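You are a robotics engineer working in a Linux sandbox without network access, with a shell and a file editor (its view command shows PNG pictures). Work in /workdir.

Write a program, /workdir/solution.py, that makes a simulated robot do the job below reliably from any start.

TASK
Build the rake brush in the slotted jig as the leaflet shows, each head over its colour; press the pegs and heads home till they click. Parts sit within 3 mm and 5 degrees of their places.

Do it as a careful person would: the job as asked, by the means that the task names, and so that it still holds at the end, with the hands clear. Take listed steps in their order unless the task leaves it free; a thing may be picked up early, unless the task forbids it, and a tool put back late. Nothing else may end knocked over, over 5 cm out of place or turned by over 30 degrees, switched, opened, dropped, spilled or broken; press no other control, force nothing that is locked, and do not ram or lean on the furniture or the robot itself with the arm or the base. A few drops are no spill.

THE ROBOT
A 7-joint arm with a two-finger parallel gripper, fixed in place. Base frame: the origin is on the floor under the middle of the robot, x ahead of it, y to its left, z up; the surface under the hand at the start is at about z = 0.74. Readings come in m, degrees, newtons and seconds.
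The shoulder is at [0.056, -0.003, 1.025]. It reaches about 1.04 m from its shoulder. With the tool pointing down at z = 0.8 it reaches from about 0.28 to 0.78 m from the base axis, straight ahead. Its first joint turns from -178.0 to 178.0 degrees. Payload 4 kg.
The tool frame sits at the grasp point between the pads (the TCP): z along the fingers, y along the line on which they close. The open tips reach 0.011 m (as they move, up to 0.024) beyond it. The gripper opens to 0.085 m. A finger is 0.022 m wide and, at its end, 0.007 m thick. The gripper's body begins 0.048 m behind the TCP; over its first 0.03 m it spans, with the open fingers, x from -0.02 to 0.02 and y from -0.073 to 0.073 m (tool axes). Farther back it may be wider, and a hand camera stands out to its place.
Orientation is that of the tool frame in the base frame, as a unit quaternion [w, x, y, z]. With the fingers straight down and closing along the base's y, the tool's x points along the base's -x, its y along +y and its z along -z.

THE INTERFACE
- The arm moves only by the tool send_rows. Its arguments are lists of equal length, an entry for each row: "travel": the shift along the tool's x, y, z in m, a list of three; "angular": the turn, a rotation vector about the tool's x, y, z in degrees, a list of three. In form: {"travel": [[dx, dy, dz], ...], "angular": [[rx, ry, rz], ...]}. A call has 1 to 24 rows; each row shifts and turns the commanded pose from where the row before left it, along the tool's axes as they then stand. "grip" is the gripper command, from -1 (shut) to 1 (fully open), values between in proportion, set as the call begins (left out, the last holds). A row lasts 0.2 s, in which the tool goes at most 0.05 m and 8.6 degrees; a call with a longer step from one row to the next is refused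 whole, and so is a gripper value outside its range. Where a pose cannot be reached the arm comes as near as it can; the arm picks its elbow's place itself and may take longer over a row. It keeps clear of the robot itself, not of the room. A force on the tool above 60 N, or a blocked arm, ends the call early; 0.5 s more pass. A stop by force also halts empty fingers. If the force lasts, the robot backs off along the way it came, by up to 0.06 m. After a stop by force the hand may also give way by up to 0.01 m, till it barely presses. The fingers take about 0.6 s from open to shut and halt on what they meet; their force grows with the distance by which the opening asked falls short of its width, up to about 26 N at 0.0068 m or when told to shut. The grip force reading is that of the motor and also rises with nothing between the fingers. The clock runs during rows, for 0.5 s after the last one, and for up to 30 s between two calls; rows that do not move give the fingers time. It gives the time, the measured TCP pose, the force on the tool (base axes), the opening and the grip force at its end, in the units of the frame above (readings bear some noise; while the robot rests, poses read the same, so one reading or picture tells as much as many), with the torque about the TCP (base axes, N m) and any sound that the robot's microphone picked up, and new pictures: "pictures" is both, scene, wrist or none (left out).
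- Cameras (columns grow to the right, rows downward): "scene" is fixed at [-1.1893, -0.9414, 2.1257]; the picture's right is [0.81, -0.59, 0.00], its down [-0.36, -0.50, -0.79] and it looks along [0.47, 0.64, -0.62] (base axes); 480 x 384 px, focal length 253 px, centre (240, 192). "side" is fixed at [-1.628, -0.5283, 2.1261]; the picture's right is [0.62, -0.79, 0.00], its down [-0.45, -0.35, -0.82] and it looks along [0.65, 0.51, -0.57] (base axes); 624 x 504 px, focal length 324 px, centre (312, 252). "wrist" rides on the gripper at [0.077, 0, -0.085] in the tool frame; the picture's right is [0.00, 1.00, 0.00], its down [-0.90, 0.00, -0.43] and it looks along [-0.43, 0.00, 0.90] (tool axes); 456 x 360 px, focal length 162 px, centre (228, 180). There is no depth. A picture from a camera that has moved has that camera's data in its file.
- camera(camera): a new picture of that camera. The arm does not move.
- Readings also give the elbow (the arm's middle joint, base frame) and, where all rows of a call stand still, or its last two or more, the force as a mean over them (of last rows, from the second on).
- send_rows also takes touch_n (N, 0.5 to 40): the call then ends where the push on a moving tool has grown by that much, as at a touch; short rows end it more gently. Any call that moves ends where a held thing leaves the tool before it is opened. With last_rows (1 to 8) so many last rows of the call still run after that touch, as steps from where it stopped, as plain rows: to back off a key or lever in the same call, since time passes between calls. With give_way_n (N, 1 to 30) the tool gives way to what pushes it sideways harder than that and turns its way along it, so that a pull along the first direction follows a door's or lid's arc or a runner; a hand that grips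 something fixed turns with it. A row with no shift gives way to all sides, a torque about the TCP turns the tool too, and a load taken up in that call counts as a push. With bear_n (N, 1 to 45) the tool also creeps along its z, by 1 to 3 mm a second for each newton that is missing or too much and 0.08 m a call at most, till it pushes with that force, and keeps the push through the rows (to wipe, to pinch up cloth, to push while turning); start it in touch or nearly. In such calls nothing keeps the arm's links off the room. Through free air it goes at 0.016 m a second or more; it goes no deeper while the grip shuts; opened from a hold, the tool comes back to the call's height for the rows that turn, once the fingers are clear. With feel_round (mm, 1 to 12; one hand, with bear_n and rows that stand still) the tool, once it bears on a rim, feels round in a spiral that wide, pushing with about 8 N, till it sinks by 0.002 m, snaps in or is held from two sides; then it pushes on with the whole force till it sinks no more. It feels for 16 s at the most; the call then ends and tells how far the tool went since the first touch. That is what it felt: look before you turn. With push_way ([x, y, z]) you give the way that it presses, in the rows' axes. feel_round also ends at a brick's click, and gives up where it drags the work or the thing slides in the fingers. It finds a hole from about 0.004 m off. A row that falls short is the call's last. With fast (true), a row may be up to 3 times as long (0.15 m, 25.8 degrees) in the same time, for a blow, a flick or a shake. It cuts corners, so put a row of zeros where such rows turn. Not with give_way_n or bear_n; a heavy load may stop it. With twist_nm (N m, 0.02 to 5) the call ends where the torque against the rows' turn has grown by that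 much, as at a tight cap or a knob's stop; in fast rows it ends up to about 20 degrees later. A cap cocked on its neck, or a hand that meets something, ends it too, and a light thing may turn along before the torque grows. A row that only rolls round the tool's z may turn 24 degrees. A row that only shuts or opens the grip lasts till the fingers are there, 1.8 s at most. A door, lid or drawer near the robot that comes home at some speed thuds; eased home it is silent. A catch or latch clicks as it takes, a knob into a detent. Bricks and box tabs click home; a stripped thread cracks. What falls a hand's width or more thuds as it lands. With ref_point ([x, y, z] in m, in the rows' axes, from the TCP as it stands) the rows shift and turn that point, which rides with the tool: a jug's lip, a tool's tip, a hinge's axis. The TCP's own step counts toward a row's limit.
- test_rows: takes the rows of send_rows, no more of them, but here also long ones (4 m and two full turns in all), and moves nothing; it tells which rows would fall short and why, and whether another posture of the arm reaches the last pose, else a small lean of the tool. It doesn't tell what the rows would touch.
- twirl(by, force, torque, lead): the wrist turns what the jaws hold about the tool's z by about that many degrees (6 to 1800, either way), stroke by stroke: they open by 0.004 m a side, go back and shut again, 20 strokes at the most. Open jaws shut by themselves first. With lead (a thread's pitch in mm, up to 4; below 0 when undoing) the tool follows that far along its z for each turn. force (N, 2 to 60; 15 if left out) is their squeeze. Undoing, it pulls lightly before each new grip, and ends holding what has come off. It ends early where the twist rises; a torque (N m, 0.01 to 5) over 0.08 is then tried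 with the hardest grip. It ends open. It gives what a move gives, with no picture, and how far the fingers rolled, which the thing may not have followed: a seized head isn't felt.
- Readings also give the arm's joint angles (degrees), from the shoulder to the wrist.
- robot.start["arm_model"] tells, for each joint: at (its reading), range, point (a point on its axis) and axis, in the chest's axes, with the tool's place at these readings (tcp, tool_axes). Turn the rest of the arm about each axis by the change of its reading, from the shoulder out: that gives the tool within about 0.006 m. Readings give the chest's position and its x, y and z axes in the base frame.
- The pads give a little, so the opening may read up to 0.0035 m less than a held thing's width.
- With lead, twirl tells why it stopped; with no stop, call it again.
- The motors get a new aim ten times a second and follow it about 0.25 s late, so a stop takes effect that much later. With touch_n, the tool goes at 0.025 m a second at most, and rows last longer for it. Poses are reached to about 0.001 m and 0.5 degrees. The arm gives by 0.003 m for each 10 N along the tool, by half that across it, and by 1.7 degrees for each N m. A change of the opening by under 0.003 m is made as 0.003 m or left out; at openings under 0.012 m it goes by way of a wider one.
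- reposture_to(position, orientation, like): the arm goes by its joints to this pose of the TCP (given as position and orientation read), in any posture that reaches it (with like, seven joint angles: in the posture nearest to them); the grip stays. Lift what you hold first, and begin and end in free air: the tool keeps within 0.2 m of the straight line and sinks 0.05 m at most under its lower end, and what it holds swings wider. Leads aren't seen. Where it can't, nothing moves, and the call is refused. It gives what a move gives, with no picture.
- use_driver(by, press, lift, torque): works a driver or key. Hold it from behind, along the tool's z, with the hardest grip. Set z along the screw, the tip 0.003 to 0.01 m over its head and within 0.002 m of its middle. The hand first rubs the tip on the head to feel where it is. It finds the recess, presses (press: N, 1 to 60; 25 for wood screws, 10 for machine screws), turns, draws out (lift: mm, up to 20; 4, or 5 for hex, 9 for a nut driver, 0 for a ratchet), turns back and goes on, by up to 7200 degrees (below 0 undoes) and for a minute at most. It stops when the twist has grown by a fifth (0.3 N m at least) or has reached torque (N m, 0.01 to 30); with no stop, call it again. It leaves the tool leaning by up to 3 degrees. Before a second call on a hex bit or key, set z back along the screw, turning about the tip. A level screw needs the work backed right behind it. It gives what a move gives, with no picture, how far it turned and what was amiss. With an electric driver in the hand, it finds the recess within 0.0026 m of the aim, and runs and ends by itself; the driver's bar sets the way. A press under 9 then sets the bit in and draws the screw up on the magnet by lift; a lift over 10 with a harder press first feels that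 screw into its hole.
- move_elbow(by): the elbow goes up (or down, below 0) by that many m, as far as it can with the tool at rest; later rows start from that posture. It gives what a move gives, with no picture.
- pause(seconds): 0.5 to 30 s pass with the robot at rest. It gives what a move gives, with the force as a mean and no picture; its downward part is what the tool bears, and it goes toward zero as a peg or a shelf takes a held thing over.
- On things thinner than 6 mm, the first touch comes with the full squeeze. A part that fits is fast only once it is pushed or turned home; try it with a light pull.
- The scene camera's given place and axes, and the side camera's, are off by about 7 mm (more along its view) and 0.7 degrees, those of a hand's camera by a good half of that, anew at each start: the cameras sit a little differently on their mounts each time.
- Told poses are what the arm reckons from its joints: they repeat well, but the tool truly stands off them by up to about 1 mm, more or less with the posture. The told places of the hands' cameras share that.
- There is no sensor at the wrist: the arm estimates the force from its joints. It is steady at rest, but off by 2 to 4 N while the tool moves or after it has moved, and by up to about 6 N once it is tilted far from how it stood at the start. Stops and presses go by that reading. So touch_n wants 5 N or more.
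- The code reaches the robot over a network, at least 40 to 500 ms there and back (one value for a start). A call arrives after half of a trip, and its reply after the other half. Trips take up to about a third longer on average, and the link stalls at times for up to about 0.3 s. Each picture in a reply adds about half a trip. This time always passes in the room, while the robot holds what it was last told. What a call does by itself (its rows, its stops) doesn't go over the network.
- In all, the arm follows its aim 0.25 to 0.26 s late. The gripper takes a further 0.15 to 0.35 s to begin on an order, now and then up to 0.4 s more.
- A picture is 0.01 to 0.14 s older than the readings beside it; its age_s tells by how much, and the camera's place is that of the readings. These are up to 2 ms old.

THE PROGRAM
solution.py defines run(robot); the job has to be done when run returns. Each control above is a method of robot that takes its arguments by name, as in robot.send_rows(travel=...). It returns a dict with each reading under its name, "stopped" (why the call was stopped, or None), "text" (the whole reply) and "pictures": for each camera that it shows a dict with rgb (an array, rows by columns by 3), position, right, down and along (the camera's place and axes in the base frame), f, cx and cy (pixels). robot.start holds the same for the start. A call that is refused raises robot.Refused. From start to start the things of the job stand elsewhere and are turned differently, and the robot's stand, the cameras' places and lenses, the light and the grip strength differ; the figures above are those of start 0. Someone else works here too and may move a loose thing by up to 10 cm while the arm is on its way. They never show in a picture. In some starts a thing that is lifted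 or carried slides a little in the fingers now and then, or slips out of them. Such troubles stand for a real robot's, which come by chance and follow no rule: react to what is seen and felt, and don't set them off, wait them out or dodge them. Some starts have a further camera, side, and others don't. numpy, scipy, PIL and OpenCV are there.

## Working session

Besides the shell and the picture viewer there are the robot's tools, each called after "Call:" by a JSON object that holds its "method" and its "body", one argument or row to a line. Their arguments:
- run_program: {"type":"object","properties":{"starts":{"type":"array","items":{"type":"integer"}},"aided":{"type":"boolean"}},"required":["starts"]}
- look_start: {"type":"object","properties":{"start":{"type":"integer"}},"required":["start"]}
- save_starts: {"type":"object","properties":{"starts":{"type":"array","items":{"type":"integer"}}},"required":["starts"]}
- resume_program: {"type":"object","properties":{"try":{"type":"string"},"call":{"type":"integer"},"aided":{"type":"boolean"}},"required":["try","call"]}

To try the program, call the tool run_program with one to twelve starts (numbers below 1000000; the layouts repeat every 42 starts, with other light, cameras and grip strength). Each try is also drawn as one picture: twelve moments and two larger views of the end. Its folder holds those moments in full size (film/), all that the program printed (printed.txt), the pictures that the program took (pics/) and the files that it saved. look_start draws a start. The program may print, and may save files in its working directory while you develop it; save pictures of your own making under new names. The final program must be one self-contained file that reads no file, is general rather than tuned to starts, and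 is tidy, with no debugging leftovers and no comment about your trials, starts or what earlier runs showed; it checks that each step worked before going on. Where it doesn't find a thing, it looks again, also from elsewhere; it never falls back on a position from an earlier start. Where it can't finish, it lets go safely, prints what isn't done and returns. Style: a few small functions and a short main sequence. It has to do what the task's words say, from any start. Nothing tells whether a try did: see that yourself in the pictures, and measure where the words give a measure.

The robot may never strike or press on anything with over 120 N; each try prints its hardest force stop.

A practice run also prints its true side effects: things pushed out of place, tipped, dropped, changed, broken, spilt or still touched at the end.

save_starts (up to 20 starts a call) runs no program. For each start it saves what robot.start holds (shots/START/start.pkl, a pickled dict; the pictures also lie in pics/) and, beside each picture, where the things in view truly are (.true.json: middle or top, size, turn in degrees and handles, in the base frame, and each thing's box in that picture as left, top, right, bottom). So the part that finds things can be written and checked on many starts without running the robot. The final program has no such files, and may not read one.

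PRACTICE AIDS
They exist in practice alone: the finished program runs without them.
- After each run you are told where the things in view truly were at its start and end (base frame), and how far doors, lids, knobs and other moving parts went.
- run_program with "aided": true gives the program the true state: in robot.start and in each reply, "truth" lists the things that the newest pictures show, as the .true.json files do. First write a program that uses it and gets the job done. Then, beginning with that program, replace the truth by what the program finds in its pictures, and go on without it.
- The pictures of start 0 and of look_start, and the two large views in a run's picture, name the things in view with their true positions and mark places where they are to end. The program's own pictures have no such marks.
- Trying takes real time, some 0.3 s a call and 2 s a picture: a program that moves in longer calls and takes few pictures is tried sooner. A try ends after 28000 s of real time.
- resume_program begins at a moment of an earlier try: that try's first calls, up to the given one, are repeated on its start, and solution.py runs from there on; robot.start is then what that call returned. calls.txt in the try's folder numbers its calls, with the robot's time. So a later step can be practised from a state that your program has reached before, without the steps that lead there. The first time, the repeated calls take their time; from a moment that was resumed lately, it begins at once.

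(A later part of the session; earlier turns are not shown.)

```bash
cd /workdir/dev; wc -l src/*.py debug.py; cat build.sh; cat src/10_base.py src/20_models.py
```

```text
  130 src/10_base.py
   70 src/20_models.py
  180 src/30_arm.py
  164 src/40_bench.py
  203 src/45_parts.py
  165 src/50_plan.py
  144 src/55_look.py
  209 src/60_steps.py
   81 debug.py
 1346 total
#!/bin/bash
# build.sh [extra.py ...] : concatenates src/*.py (and extras) into solution.py and dev/sol.py
cd /workdir/dev
cat src/*.py > sol.py
cat sol.py "$@" > ../solution.py
python -m py_compile ../solution.py && wc -l ../solution.py
"""Builds the rake brush in its jig: stock, five canes, yoke, two pegs, five heads.

Lengths are in metres. Once the bench is found, everything is reckoned in the bench frame: origin on
the mat under the jig's slot, x away from the robot, y to its left, z up. A part's own frame has its
origin in the middle of its lower end and its z pointing up, as it stands in the finished brush.
"""
from collections import namedtuple
from itertools import islice

import cv2
import numpy as np
from numpy.linalg import inv, norm
from scipy.optimize import linear_sum_assignment
from scipy.spatial.transform import Rotation

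X, Y, Z = np.eye(3)
DOWN = np.diag([-1.0, 1.0, -1.0])
RANDOM = np.random.default_rng(1)


class Trouble(Exception):
    """A step didn't work."""


# ---------------------------------------------------------------- poses and solids

def unit(v):
    return v / (norm(v, axis=-1, keepdims=True) + 1e-12)


def turn(axis, degrees):
    return Rotation.from_rotvec(np.multiply.outer(np.radians(degrees), unit(axis))).as_matrix()


def pose(R=np.eye(3), p=(0, 0, 0)):
    T = np.zeros(np.broadcast_shapes(np.shape(R)[:-2], np.shape(p)[:-1]) + (4, 4))
    T[..., :3, :3], T[..., :3, 3], T[..., 3, 3] = R, p, 1
    return T


def nudged(x):
    """The pose of a shift x[:3] and a rotation vector x[3:6]."""
    return pose(Rotation.from_rotvec(x[3:6]).as_matrix(), x[:3])


def shifted(T, by):
    return pose(T[..., :3, :3], T[..., :3, 3] + by)


def raised(T, by):
    return shifted(T, np.multiply.outer(by, Z))


def apply(T, points):
    return np.asarray(points) @ T[:3, :3].T + T[:3, 3]


def angle_between(a, b):
    return np.degrees(np.arccos(np.clip(np.sum(unit(a) * unit(b), -1), -1, 1)))


def grid(*axes):
    return np.stack(np.meshgrid(*axes, indexing="ij"), -1)


Solid = namedtuple("Solid", "stuff pose half round")


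def box(stuff, centre, half, R=np.eye(3)):
    return Solid(stuff, pose(R, centre), np.array(half), False)


def rod(stuff, low, high, radius, x=0.0, y=0.0):
    return Solid(stuff, pose(p=(x, y, (low + high) / 2)), np.array([radius, radius, (high - low) / 2]), True)


def corners(solid):
    return apply(solid.pose, grid(*[(-h, h) for h in solid.half]).reshape(-1, 3))


def placed(T, solids):
    return [s._replace(pose=T @ s.pose) for s in solids]


def distance(points, solid):
    local = np.abs((points - solid.pose[:3, 3]) @ solid.pose[:3, :3])
    if solid.round:
        local[..., 0] = np.hypot(local[..., 0], local[..., 1])
        local[..., 1] = -1
    beyond = local - solid.half
    return norm(np.maximum(beyond, 0), axis=-1) + np.minimum(beyond.max(-1), 0)


def hit(origin, rays, solid):
    """After how many of their lengths the rays meet the solid (infinite if they miss it)."""
    o, d = (origin - solid.pose[:3, 3]) @ solid.pose[:3, :3], rays @ solid.pose[:3, :3] + 1e-12
    middle, half = -o / d, solid.half / np.abs(d)
    if solid.round:
        flat = np.sum(d[..., :2] ** 2, -1, keepdims=True)
        middle[..., :2] = -np.sum(o[..., :2] * d[..., :2], -1, keepdims=True) / flat
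        square = middle[..., :1] ** 2 - (np.sum(o[..., :2] ** 2, -1, keepdims=True) - solid.half[0] ** 2) / flat
        half[..., :2] = np.sqrt(np.maximum(square, 0))
    near, far = (middle - half).max(-1), (middle + half).min(-1)
    return np.where((near < far) & (far > 0), near, np.inf)


def balls_in(solids):
    """Balls (x, y, z, radius) that about fill these solids."""
    balls = []
    for s in solids:
        r = s.half.min()
        centres = grid(*[np.linspace(r - h, h - r, 1 + int(np.ceil(1.4 * (h - r) / r))) for h in s.half])
        balls += [(*c, r) for c in apply(s.pose, centres.reshape(-1, 3))]
    return np.array(balls).reshape(-1, 4)


def clearance(poses, balls, solids, enough=0.02):
    """For each pose, the least gap between the balls carried by it and the solids."""
    points = balls[:, :3] @ poses[:, :3, :3].transpose(0, 2, 1) + poses[:, None, :3, 3]
    gaps = np.full(points.shape[:2], enough)
    pad = balls[:, 3:] + enough
    low, high = points.min(0, initial=9) - pad, points.max(0, initial=-9) + pad
    for s in solids:
        extent = np.abs(s.pose[:3, :3]) @ s.half
        near = np.all((low < s.pose[:3, 3] + extent) & (high > s.pose[:3, 3] - extent), 1)
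        if near.any():
            gaps[:, near] = np.minimum(gaps[:, near], distance(points[:, near], s) - balls[near, 3])
    return gaps.min(1)


# ---------------------------------------------------------------- the bench, the parts and the hand

TABLE_HEIGHT = 0.74
MAT = box("mat", (0.1, 0, -0.1), (0.32, 1.2, 0.1))
JIG = box("walnut", (0, 0, 0.023), (0.037, 0.058, 0.023))
LABEL = box("other", (-0.037, 0, 0.024), (0.0003, 0.058, 0.019))
CANE_RACK = box("beech", (0.045, 0.19, 0.009), (0.04, 0.1, 0.009))
PIN_RACK = box("beech", (0.03, -0.19, 0.006), (0.025, 0.1, 0.006))
PINS = [rod("beech", 0.01, 0.022, 0.005, 0.03, -0.19 + 0.04 * i) for i in range(-2, 3)]
TAPES = [box("tape", (0.02, y, 0), (0.24, 0.009, 0.0006)) for y in (0.32, -0.32)]
OTHER_BAYS = [box("other", (-0.11, -0.57, 0.035), (0.021, 0.2, 0.037)),
              box("other", (-0.005, -0.585, 0.035), (0.035, 0.2, 0.037)),
              box("other", (-0.11, 0.57, 0.012), (0.025, 0.203, 0.013)),
              box("other", (-0.01, 0.6, 0.04), (0.03, 0.187, 0.04))]
LEAFLET = [box("other", (0.092, 0, 0.125), (0.022, 0.214, 0.154), turn(Y, 30)),
           box("other", (0.125, 0, 0.05), (0.07, 0.214, 0.05))]
OTHER_LEAFLETS = placed(pose(p=(0.118, 0.6, 0)), LEAFLET) + placed(pose(p=(0.118, -0.615, 0)), LEAFLET)
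FIXED = [MAT, JIG, LABEL, CANE_RACK, PIN_RACK] + PINS + TAPES + OTHER_BAYS + OTHER_LEAFLETS

CANE_HOLES = [(0.067, 0.19 + 0.041 * i, 0.005) for i in range(-2, 3)]
COLOURS = ["flax", "pine", "rush", "heather", "hemp"]
ROW, PEG_PLACE = 0.022 * np.arange(-2, 3), 0.066

# width: between the pads; grippable: the stretch that they may take, best at "balance"; home: the height of the
# lower end in the finished brush; entry: its height where it meets its place; release: where the fingers let go.
Kind = namedtuple("Kind", "name length width grippable balance home entry release solids")
STOCK = Kind("stock", 0.112, 0.026, (0.002, 0.062), 0.08, 0.006, 0.046, 0.026,
             [box("beech", (0, 0, 0.05), (0.011, 0.013, 0.05)), box("beech", (0, 0, 0.101), (0.011, 0.076, 0.011))]
             + [box("beech", (0, 0.038 * s, 0.0855), (0.011, 0.034, 0.01), turn(X, 21.5 * s)) for s in (1, -1)])
CANE = Kind("cane", 0.066, 0.012, (0.024, 0.065), 0.055, 0.102, 0.118, 0.102,
            [rod("cane", 0, 0.066, 0.006), rod("cane", 0.016, 0.021, 0.008)])
YOKE = Kind("yoke", 0.01, 0.022, (-0.075, 0.075), 0, 0.123, 0.168, 0.123,
            [box("cherry", (0, 0, 0.005), (0.011, 0.076, 0.005))])
PEG = Kind("peg", 0.041, 0.013, (0.027, 0.041), 0.034, 0.106, 0.133, 0.113,
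           [rod("peg", 0, 0.027, 0.003), rod("peg", 0.027, 0.041, 0.0065)])
PEG_ON_ITS_TIP = pose(p=0.027 * Z) @ pose(turn(Y, -8)) @ pose(p=-0.027 * Z)
HEADS = [Kind(f"{colour} head", 0.068, 0.018, (0.004, 0.066), 0.03, 0.153, 0.168, 0.153,
              [rod("twine", 0, 0.014, 0.0093), rod(colour, 0.014, 0.068, 0.0093)]) for colour in COLOURS]

ARM_LENGTH, HAND_LENGTH, FULL_OPENING = 0.735, 0.31, 0.085
CAMERA_MOUNT = pose(turn(Y, -25.5) @ turn(Z, 90), (0.077, 0, -0.0845))


def tip_reach(opening):
    """How far the finger tips stand beyond the TCP; they swing forward as they close."""
    return np.sqrt(0.0575 ** 2 - (opening / 2 - 0.0057) ** 2) - 0.033


def finger_solids(opening):
    y, z = opening / 2, tip_reach(opening)
    solids = []
    for s in (1, -1):
        solids += [box("hand", (0, s * (y + 0.0036), z - 0.0188), (0.011, 0.0036, 0.0188)),
                   box("hand", (0, s * (y + 0.0095), z - 0.027), (0.008, 0.0045, 0.015)),
                   box("hand", (0, s * (y + 0.013), z - 0.057), (0.018, 0.011, 0.017)),
                   box("hand", (0, s * (y + 0.026), z - 0.056), (0.0135, 0.012, 0.012))]
    return solids


def hand_balls(opening):
    """Balls for the fingers, the gripper's body, the camera and the wrist, in the tool frame."""
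    y, z = opening / 2, tip_reach(opening)
    tips = [(a, s * (y + b), z - 0.001, 0.001) for a in np.linspace(-0.01, 0.01, 5) for b in (0.001, 0.006)
            for s in (1, -1)]
    body = [(0, b, -0.066, 0.021) for b in np.linspace(-0.053, 0.053, 7)]
    body += [(0, 0, c, 0.042) for c in (-0.1, -0.125)] + [(0, 0, c, 0.049) for c in np.arange(-0.31, -0.14, 0.027)]
    block = [(a, b, c, 0.011) for a in (-0.038, -0.052) for b in (-0.014, 0, 0.014) for c in (-0.089, -0.105, -0.121)]
    cameras = [(0.083, 0, -0.098, 0.024), (0.055, 0, -0.112, 0.016)]
    cameras += [(0.058, b, -0.155, 0.022) for b in np.linspace(-0.032, 0.032, 5)]
    return np.vstack([balls_in(finger_solids(opening)), tips, body, block, cameras])
```

```bash
cd /workdir/dev; cat src/30_arm.py
```

```text
# ---------------------------------------------------------------- the arm

class Kinematics:
    """Forward and inverse kinematics, for many postures at once."""

    def __init__(self, start, base):
        model = start["arm_model"]
        chest = base @ pose(np.array(start["chest axes"]).T, start["chest position"])
        self.base = base
        self.at = np.radians(model["at"])
        self.low, self.high = np.radians(model["range"]).T
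        self.points = apply(chest, model["point"])
        self.axes = unit(np.array(model["axis"]) @ chest[:3, :3].T)
        self.tool = chest @ pose(Rotation.from_matrix(np.array(model["tool_axes"]).T).as_matrix(), model["tcp"])

    def forward(self, q):
        """The tool's poses, and a point on each joint's axis with that axis."""
        R, p = np.tile(np.eye(3), (len(q), 1, 1)), np.zeros((len(q), 3))
        points, axes = [], []
        for point, axis, angle in zip(self.points, self.axes, (q - self.at).T):
            points.append(R @ point + p)
            axes.append(R @ axis)
            R = R @ Rotation.from_rotvec(angle[:, None] * axis).as_matrix()
            p = points[-1] - R @ point
        return pose(R, p) @ self.tool, np.stack(points, 1), np.stack(axes, 1)

    def solve(self, goals, q, rounds=30, upright=0.1):
        """Postures for the goals from the first guesses q, and which of them arrive."""
        low, high = self.low + np.radians(6), self.high - np.radians(6)
        q = np.clip(q, low, high)
        for i in range(rounds):
            T, points, axes = self.forward(q)
            twist = Rotation.from_matrix(goals[..., :3, :3] @ T[:, :3, :3].transpose(0, 2, 1)).as_rotvec()
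            error = np.hstack([goals[..., :3, 3] - T[:, :3, 3], 0.3 * twist])
            J = np.concatenate([np.cross(axes, T[:, None, :3, 3] - points), 0.3 * axes], 2)
            ease = -0.15 * ((2 * q - low - high) / (high - low)) ** 7
            ease[:, 2] -= upright * q[:, 2]
            ease *= i < rounds - 8
            rest = error - np.einsum("nj,njk->nk", ease, J)
            step = ease + (J @ np.linalg.solve(J.transpose(0, 2, 1) @ J + 2e-4 * np.eye(6), rest[..., None]))[..., 0]
            q = np.clip(q + step / np.maximum(1, np.abs(step).max(1, keepdims=True) / 0.4), low, high)
        return q, norm(error, axis=1) < 0.001

    def strain(self, q):
        """Grows as a posture nears a joint's limit, a stretched elbow or a straight wrist."""
        room = np.degrees(np.minimum(q - self.low, self.high - q))
        room[:, 3] = np.minimum(room[:, 3], np.degrees(q[:, 3]) - 15)
        straight = np.exp(-(np.degrees(q[:, 5]) / 18) ** 2)
        return 3 * np.exp(-np.maximum(room, 0) / 8).sum(1) + straight + 0.5 * q[:, 2] ** 2 + 0.1 * q[:, 4] ** 2

    def stretch(self, goals):
        """A quick guess at the strain of reaching far out; infinite for goals out of reach."""
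        spare = ARM_LENGTH - norm(goals[:, :3, 3] - HAND_LENGTH * goals[:, :3, 2] - self.points[1], axis=1)
        return np.where(spare > 0.01, 3 * np.exp(-np.abs(spare) / 0.015), np.inf)

    def postures(self, goals, near):
        """For each goal the easiest posture, with its cost (infinite if there is none)."""
        wrist = apply(inv(self.base), goals[:, :3, 3] - HAND_LENGTH * goals[:, :3, 2])
        seeds = np.radians([(0, 35, 0, 85, j5, j6, j7) for j5, j6 in ((0, 60), (100, 60), (-100, 60), (0, -50))
                            for j7 in (-110, 0, 110)])
        near = np.broadcast_to(near, (len(goals), 7))[:, None]
        q = np.concatenate([np.tile(seeds, (len(goals), 1, 1)), near], 1)
        q[:, :-1, 0] = np.arctan2(wrist[:, 1:2], wrist[:, :1] - 0.06)
        each = q.shape[1]
        q, arrives = self.solve(np.repeat(goals, each, 0), q.reshape(-1, 7))
        way = np.abs(q - np.repeat(near[:, 0], each, 0)).max(1)
        cost = np.where(arrives & (np.abs(q[:, 2]) < 1.6), self.strain(q) + 0.25 * way, np.inf).reshape(-1, each)
        best = cost.argmin(1) + each * np.arange(len(goals))
        return q[best], cost.min(1)

    def gaps(self, q, balls, solids):
        """For each posture, the least gap that the hand with its load, and the forearm, keep."""
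        T, points, _ = self.forward(q)
        forearm = pose(p=np.linspace(points[:, 3], points[:, 5], 8).reshape(-1, 3))
        return np.minimum(clearance(T, balls, solids),
                          clearance(forearm, np.array([[0, 0, 0, 0.05]]), solids).reshape(8, -1).min(0))


class Arm:
    """The robot, with its readings and moves given in the bench frame."""

    def __init__(self, robot):
        self.robot, self.reading = robot, robot.start
        self.load, self.clicks = [], 0
        self.rebase(np.eye(4))

    def rebase(self, bench):
        self.base = inv(bench)
        self.kinematics = Kinematics(self.robot.start, self.base)
        self.note({**self.reading, "heard": None})
        self.aim = self.tool

    def note(self, reading):
        w, x, y, z = reading["orientation"]
        self.reading, self.opening = reading, reading["width"]
        self.tool = self.base @ pose(Rotation.from_quat([x, y, z, w]).as_matrix(), reading["position"])
        self.q = np.radians(reading["joint angles"])
        self.clicks += "snap" in str(reading.get("heard"))
        return reading

    def balls(self):
        return np.vstack([hand_balls(self.opening), balls_in(self.load)])

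    def rest(self, rows, **options):
        return self.note(self.robot.send_rows(travel=[[0, 0, 0]] * rows, angular=[[0, 0, 0]] * rows, **options))

    def grip(self, opening):
        return self.rest(1, grip=float(np.clip(2 * opening / FULL_OPENING - 1, -1, 1)))

    def line(self, goal, step=0.02, **options):
        """Moves the tool straight to the goal. Rows start from the commanded pose, kept in self.aim."""
        shift = goal[:3, 3] - self.aim[:3, 3]
        twist = Rotation.from_matrix(self.aim[:3, :3].T @ goal[:3, :3]).as_rotvec()
        count = int(np.clip(np.ceil(max(norm(shift) / step, np.degrees(norm(twist)) / 5)), 1, 24))
        axes = self.aim[:3, :3] @ Rotation.from_rotvec(np.outer(np.arange(count) / count, twist)).as_matrix()
        reading = self.note(self.robot.send_rows(travel=(shift @ axes / count).tolist(),
                                                 angular=[(np.degrees(twist) / count).tolist()] * count, **options))
        left = unit(shift) @ (goal[:3, 3] - self.tool[:3, 3]) if reading["stopped"] else 0
        self.aim = shifted(goal, -left * unit(shift))
        if self.load and self.opening < 0.003:
            raise Trouble("a part slipped out of the fingers")
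        return reading

    def lower(self, goal, force=7):
        """Goes gently down to the goal, or to a touch; gives the height that is left."""
        self.line(goal, touch_n=force)
        return self.tool[2, 3] - goal[2, 3]

    def bear(self, force, rows=6, **options):
        """Pushes straight down with this force, following what gives way."""
        before = self.tool[:3, 3]
        reading = self.rest(rows, bear_n=force, push_way=(-self.aim[2, :3]).tolist(), **options)
        self.aim = shifted(self.aim, self.tool[:3, 3] - before)
        return reading

    def route(self, q, lift):
        """Postures on the way to q that keep the tool over the straight line, lifted by so much."""
        count = int(np.ceil(np.abs(q - self.q).max() / np.radians(60)))
        share = np.linspace(0, 1, count + 1)[:, None]
        vias = self.q + share * (q - self.q)
        tools = self.kinematics.forward(vias)[0]
        tools[:, :3, 3] = tools[0, :3, 3] + share * (tools[-1, :3, 3] - tools[0, :3, 3]) + lift * Z
        pulled, arrives = self.kinematics.solve(tools, vias, rounds=16, upright=0)
        vias[:, 1] -= np.sign(vias[:, 1]) * lift / 0.6
        vias[arrives] = pulled[arrives]
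        return np.vstack([vias if lift else vias[1:-1], q])

    def travel(self, goal, posture, solids):
        """Goes through free air to the goal, in about this posture and no higher than it has to."""
        q = self.kinematics.solve(goal[None], posture[None], upright=0.02)[0][0]
        balls, ends = self.balls(), np.array([self.tool[:3, 3], goal[:3, 3]])
        at_ends = self.kinematics.gaps(np.array([self.q, q]), balls, solids)
        for lift in (0, 0.03, 0.06, 0.1, 0.15, 0.22, 0.3):
            route = self.route(q, lift)
            path = np.linspace(np.vstack([self.q, route[:-1]]), route, 14)[1:].reshape(-1, 7)
            away = norm(self.kinematics.forward(path)[0][:, None, :3, 3] - ends, axis=2)
            needed = np.min(np.minimum(at_ends - 0.001, at_ends / 3) + 0.05 * np.maximum(away - 0.04, 0), 1)
            if np.all(self.kinematics.gaps(path, balls, solids) >= np.minimum(needed, 0.015)):
                break
        else:
            raise Trouble("no free way for the arm")
        for via in route:
            self.swing(via)

    def swing(self, q, splits=4):
        """Turns the joints to the posture q; a swing that is refused is tried in two halves."""
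        aim = self.kinematics.forward(q[None])[0][0]
        tool = inv(self.base) @ aim
        x, y, z, w = Rotation.from_matrix(tool[:3, :3]).as_quat()
        try:
            self.note(self.robot.reposture_to(position=tool[:3, 3].tolist(), orientation=[w, x, y, z],
                                              like=np.degrees(q).tolist()))
        except self.robot.Refused as refusal:
            if not splits:
                raise Trouble(f"the arm refused a move: {refusal}")
            self.swing((self.q + q) / 2, splits - 1)
            return self.swing(q, splits - 1)
        self.aim = self.tool if self.reading["stopped"] else aim
        if self.reading["stopped"]:
            raise Trouble(f"the arm was stopped: {self.reading['stopped']}")
```

```bash
cd /workdir/dev; cat src/40_bench.py src/45_parts.py
```

```text
# ---------------------------------------------------------------- pictures, and the bench in them

class Picture:
    """A picture of the hand camera."""

    def __init__(self, shot, opening):
        axes = np.array([shot["right"], shot["down"], shot["along"]]).T
        self.told = self.camera = pose(Rotation.from_matrix(axes).as_matrix(), shot["position"])
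        self.focal, self.centre = shot["f"], np.array([shot["cx"], shot["cy"]]) - 0.5
        self.rgb = cv2.GaussianBlur(shot["rgb"].astype("f4"), (0, 0), 0.6)
        self.opening = opening
        self.open_view = self.past_the_hand()

    def project(self, points, camera=None):
        local = apply(inv(self.camera if camera is None else camera), points)
        return self.focal * local[..., :2] / np.maximum(local[..., 2:], 1e-3) + self.centre

    def past_the_hand(self):
        """1 where neither the hand nor the picture's rim is in the way."""
        mask = np.zeros(self.rgb.shape[:2], "u1")
        mask[3:-3, 3:-3] = 1
        y, z = self.opening / 2, tip_reach(self.opening)
        links = [box("hand", (0, s * (y + 0.028), z - 0.075), (0.016, 0.016, 0.03)) for s in (1, -1)]
        for s in finger_solids(self.opening) + links + [box("hand", (0, 0, -0.075), (0.03, 0.07, 0.012))]:
            pixels = np.clip(self.project(corners(s._replace(half=s.half + 0.003)), CAMERA_MOUNT), -3000, 3000)
            cv2.fillConvexPoly(mask, cv2.convexHull(pixels.round().astype("i4")), 0)
        return mask.astype("f4")


def sample(image, pixels):
    """The image's values at these places, 0 outside it."""
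    places = np.clip(pixels, -9, 9999).reshape(len(pixels), -1, 2).astype("f4")
    values = cv2.remap(image, places[..., 0], places[..., 1], cv2.INTER_LINEAR)
    return values.reshape(pixels.shape[:-1] + image.shape[2:])


def correlate(image, template):
    """Correlation with the template's middle laid on each pixel."""
    return cv2.filter2D(image.astype("f4"), -1, template.astype("f4"), borderType=cv2.BORDER_CONSTANT)


def guess_bench(pictures, table_height):
    """Matches the warm colours of racks, tapes and floor; gives the match's worth and the bench's pose."""
    step = 0.006
    ground = grid(np.arange(-0.3, 1.3, step), np.arange(-1.2, 1.2, step), [table_height + 0.01])[:, :, 0]
    warmth, count = 0, 0
    for picture in pictures:
        red, _, blue = np.moveaxis(picture.rgb + 5, 2, 0)
        pixels = picture.project(ground, picture.told)
        warmth += sample((red - blue) / (red + blue) * picture.open_view, pixels)
        count += sample(picture.open_view, pixels)
    seen = count > 0.9
    warmth = warmth * seen / np.maximum(count, 0.9)
    around = grid(*[np.arange(-70, 71) * step] * 2, [0])[:, :, 0]
    best = (-1, None)
    for yaw in range(-90, 91, 3):
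        spots = around @ turn(Z, yaw)
        window = (np.abs(spots[..., 0] + 0.07) < 0.18) & (np.abs(spots[..., 1]) < 0.36)
        warm = np.any([distance(spots, s) < 1e-6 for s in [CANE_RACK, PIN_RACK] + TAPES], 0) | (spots[..., 0] < -0.22)
        warm = (warm + 0.5 * (distance(spots, JIG) < 1e-6)) * window
        n, a, b = correlate(seen, window) + 1, correlate(warmth, window), correlate(seen, warm)
        spread = (np.maximum(correlate(warmth ** 2, window) - a * a / n, 1)
                  * np.maximum(correlate(seen, warm ** 2) - b * b / n, 1))
        match = (correlate(warmth, warm) - a * b / n) * np.sqrt(n / window.sum() / spread)
        if match.max() > best[0]:
            best = (match.max(), pose(turn(Z, yaw), ground.reshape(-1, 3)[match.argmax()] - 0.01 * Z))
    return best


def outline(chain, count):
    """Points along a chain of corners, each paired with one a little farther on."""
    start, way = np.array(chain)[:-1, None], np.diff(chain, axis=0)[:, None]
    points = start + way * np.linspace(0.08, 0.92, count)[:, None]
    return np.stack([points, points + 1e-4 * unit(way)], 2).reshape(-1, 2, 3)


def top_outline(solid, count):
    """The top's rim, run round with the inside on the left."""
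    signs = np.array([(-1, -1, 1), (1, -1, 1), (1, 1, 1), (-1, 1, 1), (-1, -1, 1)])
    return outline(apply(solid.pose, signs * solid.half), count)


def nearest_edges(picture, pairs, polarity, reach):
    """Looks across each outline point for an edge (polarity 1: brighter on the left; 0: either way)."""
    along = unit(pairs[:, 1] - pairs[:, 0])
    across = along[:, ::-1] * (1, -1)
    offsets = np.arange(-reach - 1, reach + 1.01, 0.25)
    line = pairs[:, :1] + offsets[:, None] * across[:, None]
    profile = np.mean([sample(picture.rgb, line + k * along[:, None]) for k in (-0.7, 0, 0.7)], 0)
    change, offsets = profile[:, 4:] - profile[:, :-4], offsets[2:-2]
    slope = norm(change, axis=2) * (change[..., 0] * polarity[:, None] >= 0)
    slope = cv2.GaussianBlur(slope, (7, 1), 1.5)
    peak = (slope[:, 1:-1] >= slope[:, 2:]) & (slope[:, 1:-1] >= slope[:, :-2])
    i = np.argmax(peak * (slope * np.exp(-0.5 * (offsets / reach) ** 2))[:, 1:-1], 1) + 1
    a, b, c = (slope[np.arange(len(i)), i + k] for k in (-1, 0, 1))
    offset = offsets[i] + 0.25 * np.clip(0.5 * (a - c) / np.minimum(a - 2 * b + c, -1e-6), -1, 1)
    return pairs[:, 0] + offset[:, None] * across, across, (b > 4) & peak.any(1)


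def fit_edges(pictures, project, polarity, spread, reaches, always=0):
    """Fits values x, expected within their spread, so that the outline project(x) lies on edges.

    The last points, as many as "always", count even where the hand is. Gives x and the share that fits.
    """
    x = np.zeros(len(spread))
    for reach in reaches:
        found, weights = [], []
        for picture, pairs in zip(pictures, project(x)):
            found.append(nearest_edges(picture, pairs, polarity, reach))
            weights.append(1.0 * (sample(picture.open_view, pairs[:, 0]) > 0.99))
            weights[-1][len(pairs) - always:] = 0.1
        places, across, sharp = (np.concatenate(f) for f in zip(*found))
        weights = np.concatenate(weights)

        def misses(values):
            return np.sum((np.concatenate(project(values))[:, 0] - places) * across, 1)

        miss = misses(x)
        J = np.stack([(misses(x + 1e-5 * e) - miss) / 1e-5 for e in np.eye(len(x))], 1)
        step = np.zeros(len(x))
        for scale in max(0.3, reach / 4) * np.array([2] * 3 + [1] * 7):
            w = 2 * weights * sharp / (1 + ((miss + J @ step) / scale) ** 2) ** 2
            step = -np.linalg.solve(J.T @ (w[:, None] * J) + np.diag(spread ** -2.0), J.T @ (w * miss) + x / spread ** 2)
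        x = x + step
    return x, np.sum(weights * sharp * (np.abs(miss + J @ step) < 0.7)) / max(weights.sum(), 1)


def calibrate(pictures, bench, eye):
    """Refines the bench's pose and the camera's true seat on its mount from edges of bench and pads."""
    slot = box("walnut", (0, 0, 0.023), (0.0114, 0.0135, 0.023))
    shapes = [(top_outline(JIG, 10), 0), (top_outline(slot, 4), -1), (top_outline(CANE_RACK, 12), 1),
              (top_outline(PIN_RACK, 12), 1)]
    shapes += [(top_outline(tape, 12).reshape(4, 12, 2, 3)[::2].reshape(-1, 2, 3), 1) for tape in TAPES]
    points = np.vstack([s for s, _ in shapes])
    y, z = FULL_OPENING / 2, tip_reach(FULL_OPENING)
    pads = np.vstack([outline([(0.011, a, z - 0.008), (0.011, a, z - 0.0376), (0.011, b, z - 0.0376),
                               (0.011, b, z - 0.008)], 5)
                      for a, b in ((y + 0.0015, y + 0.0069), (-y - 0.0069, -y - 0.0015))])
    polarity = np.concatenate([[sign] * len(s) for s, sign in shapes] + [[1] * len(pads)])

    def project(x):
        world, seat = apply(bench @ nudged(x[:6]), points), eye @ nudged(x[6:])
        return [np.vstack([p.project(world, p.told @ seat), p.project(pads, CAMERA_MOUNT @ seat)]) for p in pictures]

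    spread = np.array([0.02, 0.02, 0.003, 1e-5, 1e-5, 0.05, 0.006, 0.006, 0.012, 0.01, 0.01, 0.01])
    x, share = fit_edges(pictures, project, polarity, spread, (8, 6, 4, 3, 2, 1.5, 1.5), len(pads))
    return bench @ nudged(x[:6]), eye @ nudged(x[6:]), share


def find_leaflet(pictures):
    """The pose of the leaflet's foot, from the clean steps of colour across its lower and side edges."""
    card = outline([(0.05, 0.21, 0.092)] + [(0, y, 0.005) for y in np.linspace(0.21, -0.21, 5)] + [(0.05, -0.21, 0.092)], 8)
    inward = np.cross(turn(Y, -60) @ Z, unit(card[:, 1] - card[:, 0]))
    yaw, x, y = grid(np.arange(-6, 7, 1.5), np.arange(0.09, 0.15, 0.003), np.arange(-0.12, 0.12, 0.004)).reshape(-1, 3).T
    guesses = pose(turn(Z, yaw), np.c_[x, y, 0 * x])
    lines = [(card[:, 0] + depth * inward) @ guesses[:, :3, :3].transpose(0, 2, 1) + guesses[:, None, :3, 3]
             for depth in (0.008, 0.004, -0.004, -0.008)]
    contrast = 0
    for picture in pictures:
        shade = np.where(picture.open_view[..., None], np.log(picture.rgb + 10), np.nan)
        steps = norm(np.diff([sample(shade, picture.project(line)) for line in lines], axis=0), axis=-1)
        contrast += np.nansum(np.clip(steps[1] - steps[0] - steps[2], 0, 0.3), 1)
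    return guesses[contrast.argmax()]

# ---------------------------------------------------------------- finding the parts

# Log brightness, warmth and greenness relative to the mat; spreads of brightness, along and across the hue.
STUFFS = {
    "mat": (-0.05, 0.005, 0, 0.16, 0.022, 0.01), "tape": (0.38, 0.33, 0.09, 0.1, 0.08, 0.022),
    "walnut": (-0.25, 0.44, -0.01, 0.35, 0.1, 0.022), "beech": (0.2, 0.47, 0.07, 0.22, 0.08, 0.016),
    "cherry": (-0.15, 0.66, 0, 0.4, 0.14, 0.025), "cane": (-0.3, 0.62, 0.17, 0.28, 0.15, 0.035),
    "peg": (-0.42, 0.35, -0.01, 0.24, 0.11, 0.016), "twine": (-0.28, 0.55, 0.12, 0.3, 0.14, 0.022),
    "flax": (-0.14, 0.8, 0.255, 0.27, 0.24, 0.026), "pine": (-0.4, 1.0, -0.05, 0.26, 0.27, 0.05),
    "rush": (-0.58, 0.17, 0.32, 0.28, 0.13, 0.032), "heather": (-0.87, 0.14, -0.02, 0.32, 0.07, 0.016),
    "hemp": (0.2, 0.115, 0.025, 0.27, 0.045, 0.01)}
STUFF_NUMBER = {name: i for i, name in enumerate([*STUFFS, "other"])}
TO_SHADES = np.array([[1 / 3, 1, -0.5], [1 / 3, 0, 1], [1 / 3, -1, -0.5]], "f4")


def blur(image, sigma):
    return cv2.GaussianBlur(image.astype("f4"), (0, 0), sigma)


def likelihood(shade, stuff):
    light, warm, green, *spread = STUFFS[stuff]
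    a, b = unit(np.array([warm, green]))
    off = (shade - np.float32([light, warm, green])) @ np.float32(np.array([[1, 0, 0], [0, a, -b], [0, b, a]]) / spread)
    fall = 1 / (1 + np.einsum("...i,...i", off, off) / 7)
    return fall ** 5 / np.float32(np.prod(spread))


class View:
    """A picture, or a cut from it, in colours relative to the mat's."""

    def __init__(self, camera, focal, centre, shade, open_view):
        self.camera, self.focal, self.centre, self.shade, self.open_view = camera, focal, centre, shade, open_view
        pixels = grid(*map(range, open_view.shape))[..., ::-1]
        self.rays = np.float32(np.dstack([(pixels - centre) / focal, np.ones(open_view.shape)]) @ camera[:3, :3].T)
        self.empty = np.full(open_view.shape, 9, "f4"), np.full(open_view.shape, STUFF_NUMBER["other"], "u1")

    project = Picture.project

    def render(self, solids, onto=None):
        """For each pixel, the depth at which it meets these solids and the number of the stuff there."""
        depth, stuff = (layer.copy() for layer in onto or self.empty)
        for solid in solids:
            seen_at = self.project(corners(solid))
            (u0, v0), (u1, v1) = np.clip([seen_at.min(0), seen_at.max(0) + 2], 0, 9999).astype(int)
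            window = np.s_[v0:v1, u0:u1]
            if depth[window].size:
                met = hit(self.camera[:3, 3], self.rays[window], solid)
                stuff[window][met < depth[window]] = STUFF_NUMBER[solid.stuff]
                depth[window] = np.minimum(depth[window], met)
        return depth, stuff

    def cut(self, point, size, pixels=128):
        """The square round a point, about that many metres wide."""
        zoom = pixels / size * apply(inv(self.camera), point)[2] / self.focal
        shift = pixels / 2 - zoom * self.project(point)
        warp = np.c_[zoom * np.eye(2), shift]
        return View(self.camera, zoom * self.focal, zoom * self.centre + shift,
                    *(cv2.warpAffine(image, warp, (pixels, pixels)) for image in (self.shade, self.open_view)))

    def evidence(self, kind, behind):
        """For each stuff of a kind, how far each pixel speaks for it (1) or against it (-1)."""
        if not hasattr(self, "likely"):
            self.likely = {stuff: likelihood(self.shade, stuff) for stuff in STUFFS}
        near = {stuff: cv2.dilate(np.uint8(behind == i), np.ones((5, 5))) for stuff, i in STUFF_NUMBER.items()}
        expected = sum(near[stuff] * self.likely[stuff] for stuff in STUFFS) + 0.5
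        anything = sum(self.likely.values())
        usable = (self.open_view > 0.99) & (behind != STUFF_NUMBER["other"])
        own = {s.stuff for s in kind.solids}
        expected += sum(3 * likelihood(4 * self.shade, stuff) for stuff in own)  # rims, half mixed with the mat
        mine = sum(self.likely[stuff] for stuff in own)
        foreign = 0.15 * (anything - mine)
        return {stuff: usable * (self.likely[stuff] - expected - 0.5 * foreign) / (mine + expected + foreign)
                for stuff in own}


def view_of(picture, fixed):
    view = View(picture.camera, picture.focal, picture.centre, np.log(picture.rgb + 8) @ TO_SHADES, picture.open_view)
    view.fixed = view.render(fixed)
    small, mat = view.shade[::4, ::4], ((view.fixed[1] == STUFF_NUMBER["mat"]) & (view.open_view > 0))[::4, ::4]
    level = np.median(small[mat], 0) if mat.any() else small.mean((0, 1))
    for _ in range(3):
        weight = (mat * np.exp(-np.sum(((small - level) / (0.4, 0.12, 0.06)) ** 2, -1)))[..., None] + 1e-9
        mean = np.sum(weight * small, (0, 1)) / weight.sum()
        level = (blur(weight * small, 8) + 1e-3 * mean) / (blur(weight, 8)[..., None] + 1e-3)
    view.shade = view.shade - cv2.resize(np.float32(level), view.shade.shape[1::-1])
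    glare = (picture.rgb.max(-1) > 235) & (view.shade[..., 0] > 0.1) & (view.shade[..., 1] < 0.1)
    view.shade[glare, 1:] = STUFFS["hemp"][1:3]
    return view


def middle_of(kind, where):
    return apply(where, kind.length / 2 * Z)


def lying(kind, x=0.0, y=0.0, yaw=0.0):
    """The pose of a part that lies flat on the mat with its middle at (x, y)."""
    R = np.eye(3) if kind is YOKE else turn(Y, 90)
    height = -min(corners(s)[:, 2].min() for s in placed(pose(R), kind.solids))
    return pose(turn(Z, yaw), (x, y, height)) @ pose(R, -kind.length / 2 * R[:, 2] * (1, 1, 0))


def propped(kind, where):
    return middle_of(kind, where)[2] > middle_of(kind, lying(kind))[2] + 0.002


def likely_places(kind, views, others, count, near=None):
    """The flat poses that match best in a map of the mat, drawn from all the views."""
    step, flat = 0.002, lying(kind)
    height = middle_of(kind, flat)[2]
    ground = grid(np.arange(-0.27, 0.3, step), np.arange(-0.46, 0.46, step), [height])[:, :, 0]
    if near is not None:
        ground = grid(*[np.arange(-0.11, 0.11, step)] * 2, [height])[:, :, 0] + near * (1, 1, 0)
    maps, total = {s.stuff: 0 for s in kind.solids}, 10
    for view in views:
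        depth, behind = view.render(others, view.fixed)
        pixels, sight = view.project(ground), ground - view.camera[:3, 3]
        weight = (sample(view.open_view * (behind != STUFF_NUMBER["other"]), pixels) * sight[..., 2] ** 6 / np.sum(sight ** 2, -1) ** 5
                  * (sample(depth, pixels) > sight @ view.camera[:3, 2] - 0.012))
        total += weight
        for stuff, evidence in view.evidence(kind, behind).items():
            maps[stuff] += weight * sample(evidence, pixels)
    around, yaws = grid(*[np.arange(-45, 46) * step] * 2, [height])[:, :, 0], np.arange(0, 360, 10)
    match = np.zeros((len(yaws),) + ground.shape[:2], "f4")
    for layer, yaw in zip(match, yaws):
        for stuff in maps:
            shape = np.any([distance(around, s) < 0 for s in placed(lying(kind, yaw=yaw), kind.solids) if s.stuff == stuff], 0)
            layer += correlate(maps[stuff] / total, shape)
    places = []
    for _ in range(count):
        k, i, j = np.unravel_index(match.argmax(), match.shape)
        places.append(lying(kind, *ground[i, j, :2], yaws[k]))
        match[np.cos(np.radians(yaws - yaws[k])) > 0.7, max(i - 8, 0):i + 9, max(j - 8, 0):j + 9] = -1e9
    return places


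def align(kind, where, cuts, freedom):
    """Shifts and turns a pose till the part's outline fits in the cuts; gives it with the fit's worth."""
    middle, stiffness = pose(p=middle_of(kind, where)), np.array(freedom) ** -2.0
    x = np.zeros(6)
    for sigma in (5, 4, 3, 2, 2, 1.5, 1.2, 1.2):
        H, g, votes = np.diag(stiffness), -stiffness * x, {s.stuff: [] for s in kind.solids}
        solids = placed(middle @ nudged(x) @ inv(middle) @ where, kind.solids)
        for cut, ground, evidence in cuts:
            depth, stuff = cut.render(solids)
            inside, shown = depth < 9, (depth < ground + 0.004) | (depth == 9)
            depth = blur(depth * inside, sigma) / (blur(inside, sigma) + 1e-6)
            for name, speaks in evidence.items():
                mask, sure = stuff == STUFF_NUMBER[name], np.abs(speaks) * shown
                votes[name] += [speaks[mask & (sure > 0)]]
                dv, du = np.gradient(blur(mask, sigma))
                rim = np.hypot(du, dv) > 0.03 / sigma
                slope = np.c_[du[rim], dv[rim]] @ cut.camera[:3, :2].T
                slope -= np.sum(slope * cut.rays[rim], 1, keepdims=True) * cut.camera[:3, 2]
                slope *= -cut.focal / np.maximum(depth[rim, None], 0.02)
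                lever = cut.camera[:3, 3] + cut.rays[rim] * depth[rim, None] - middle[:3, 3] - x[:3]
                J = np.c_[slope, np.cross(lever, slope)]
                H += J.T @ (J * blur(sure, sigma)[rim, None])
                g += J.T @ blur(sure * ((speaks > 0) * 1.0 - mask), sigma)[rim]
        x = x + np.linalg.solve(H, g)
    worth = np.mean([sum(map(np.sum, v)) / (sum(map(len, v)) + 100) for v in votes.values()])
    return middle @ nudged(x) @ inv(middle) @ where, worth


def cuts_round(kind, where, views, known):
    """For the nearest views: a cut round the part, the depth of what is known there, and the evidence."""
    middle, cuts = middle_of(kind, where), []
    size = 2 * max(norm(corners(s) - middle, axis=1).max() for s in placed(where, kind.solids)) + 0.035
    for view in sorted(views, key=lambda v: norm(v.camera[:3, 3] - middle)):
        ahead = apply(inv(view.camera), middle)[2] > 0.04
        if len(cuts) < 5 and ahead and sample(view.open_view, view.project(middle[None]))[0]:
            cut = view.cut(middle, size)
            ground, behind = cut.render(known)
            cuts.append((cut, ground, cut.evidence(kind, behind)))
    return cuts


def fit_lying(kind, guess, views, known):
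    """The pose and the fit's worth; a part lies flat unless it is clearly seen propped up on something."""
    cuts, sliding = cuts_round(kind, guess, views, known), (0.05, 0.05, 1e-6, 1e-5, 1e-5, 0.5)
    ahead = guess[:3, 0 if kind is YOKE else 2]
    guesses = [lying(kind, *middle_of(kind, guess)[:2], np.degrees(np.arctan2(ahead[1], ahead[0])) + about)
               for about in ((0, 180) if kind is CANE else (0,))]
    flat, worth = max((align(kind, guess, cuts, sliding) for guess in guesses), key=lambda fit: fit[1])
    rocking = 0.5 if kind is PEG or kind in HEADS else 0.05
    free, free_worth = align(kind, flat, cuts, (0.05, 0.05, 0.01, rocking, rocking, 0.5))
    gaps = clearance(np.array([flat, free]), balls_in(kind.solids), known)
    higher = middle_of(kind, free)[2] - middle_of(kind, flat)[2]
    if higher > 0.003 and (free_worth > worth + 0.03 or gaps[0] < -0.003):
        return free, free_worth + 30 * min(gaps[1] + 0.005, 0)
    if kind is PEG and free[2, 2] > 0.1:
        flat, worth = align(kind, flat @ PEG_ON_ITS_TIP, cuts, sliding)
    return flat, worth + 30 * min(gaps[0] + 0.005, 0)


def find(kind, views, fixed, others, near=None):
    """The pose of the best match for this kind among the views, and its worth."""
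    fits = []
    for place in likely_places(kind, views, others, 3, near):
        fits.append(fit_lying(kind, place, views, fixed + others))
        if fits[-1][1] > 0.45:
            break
    return max(fits, key=lambda fit: fit[1])
```

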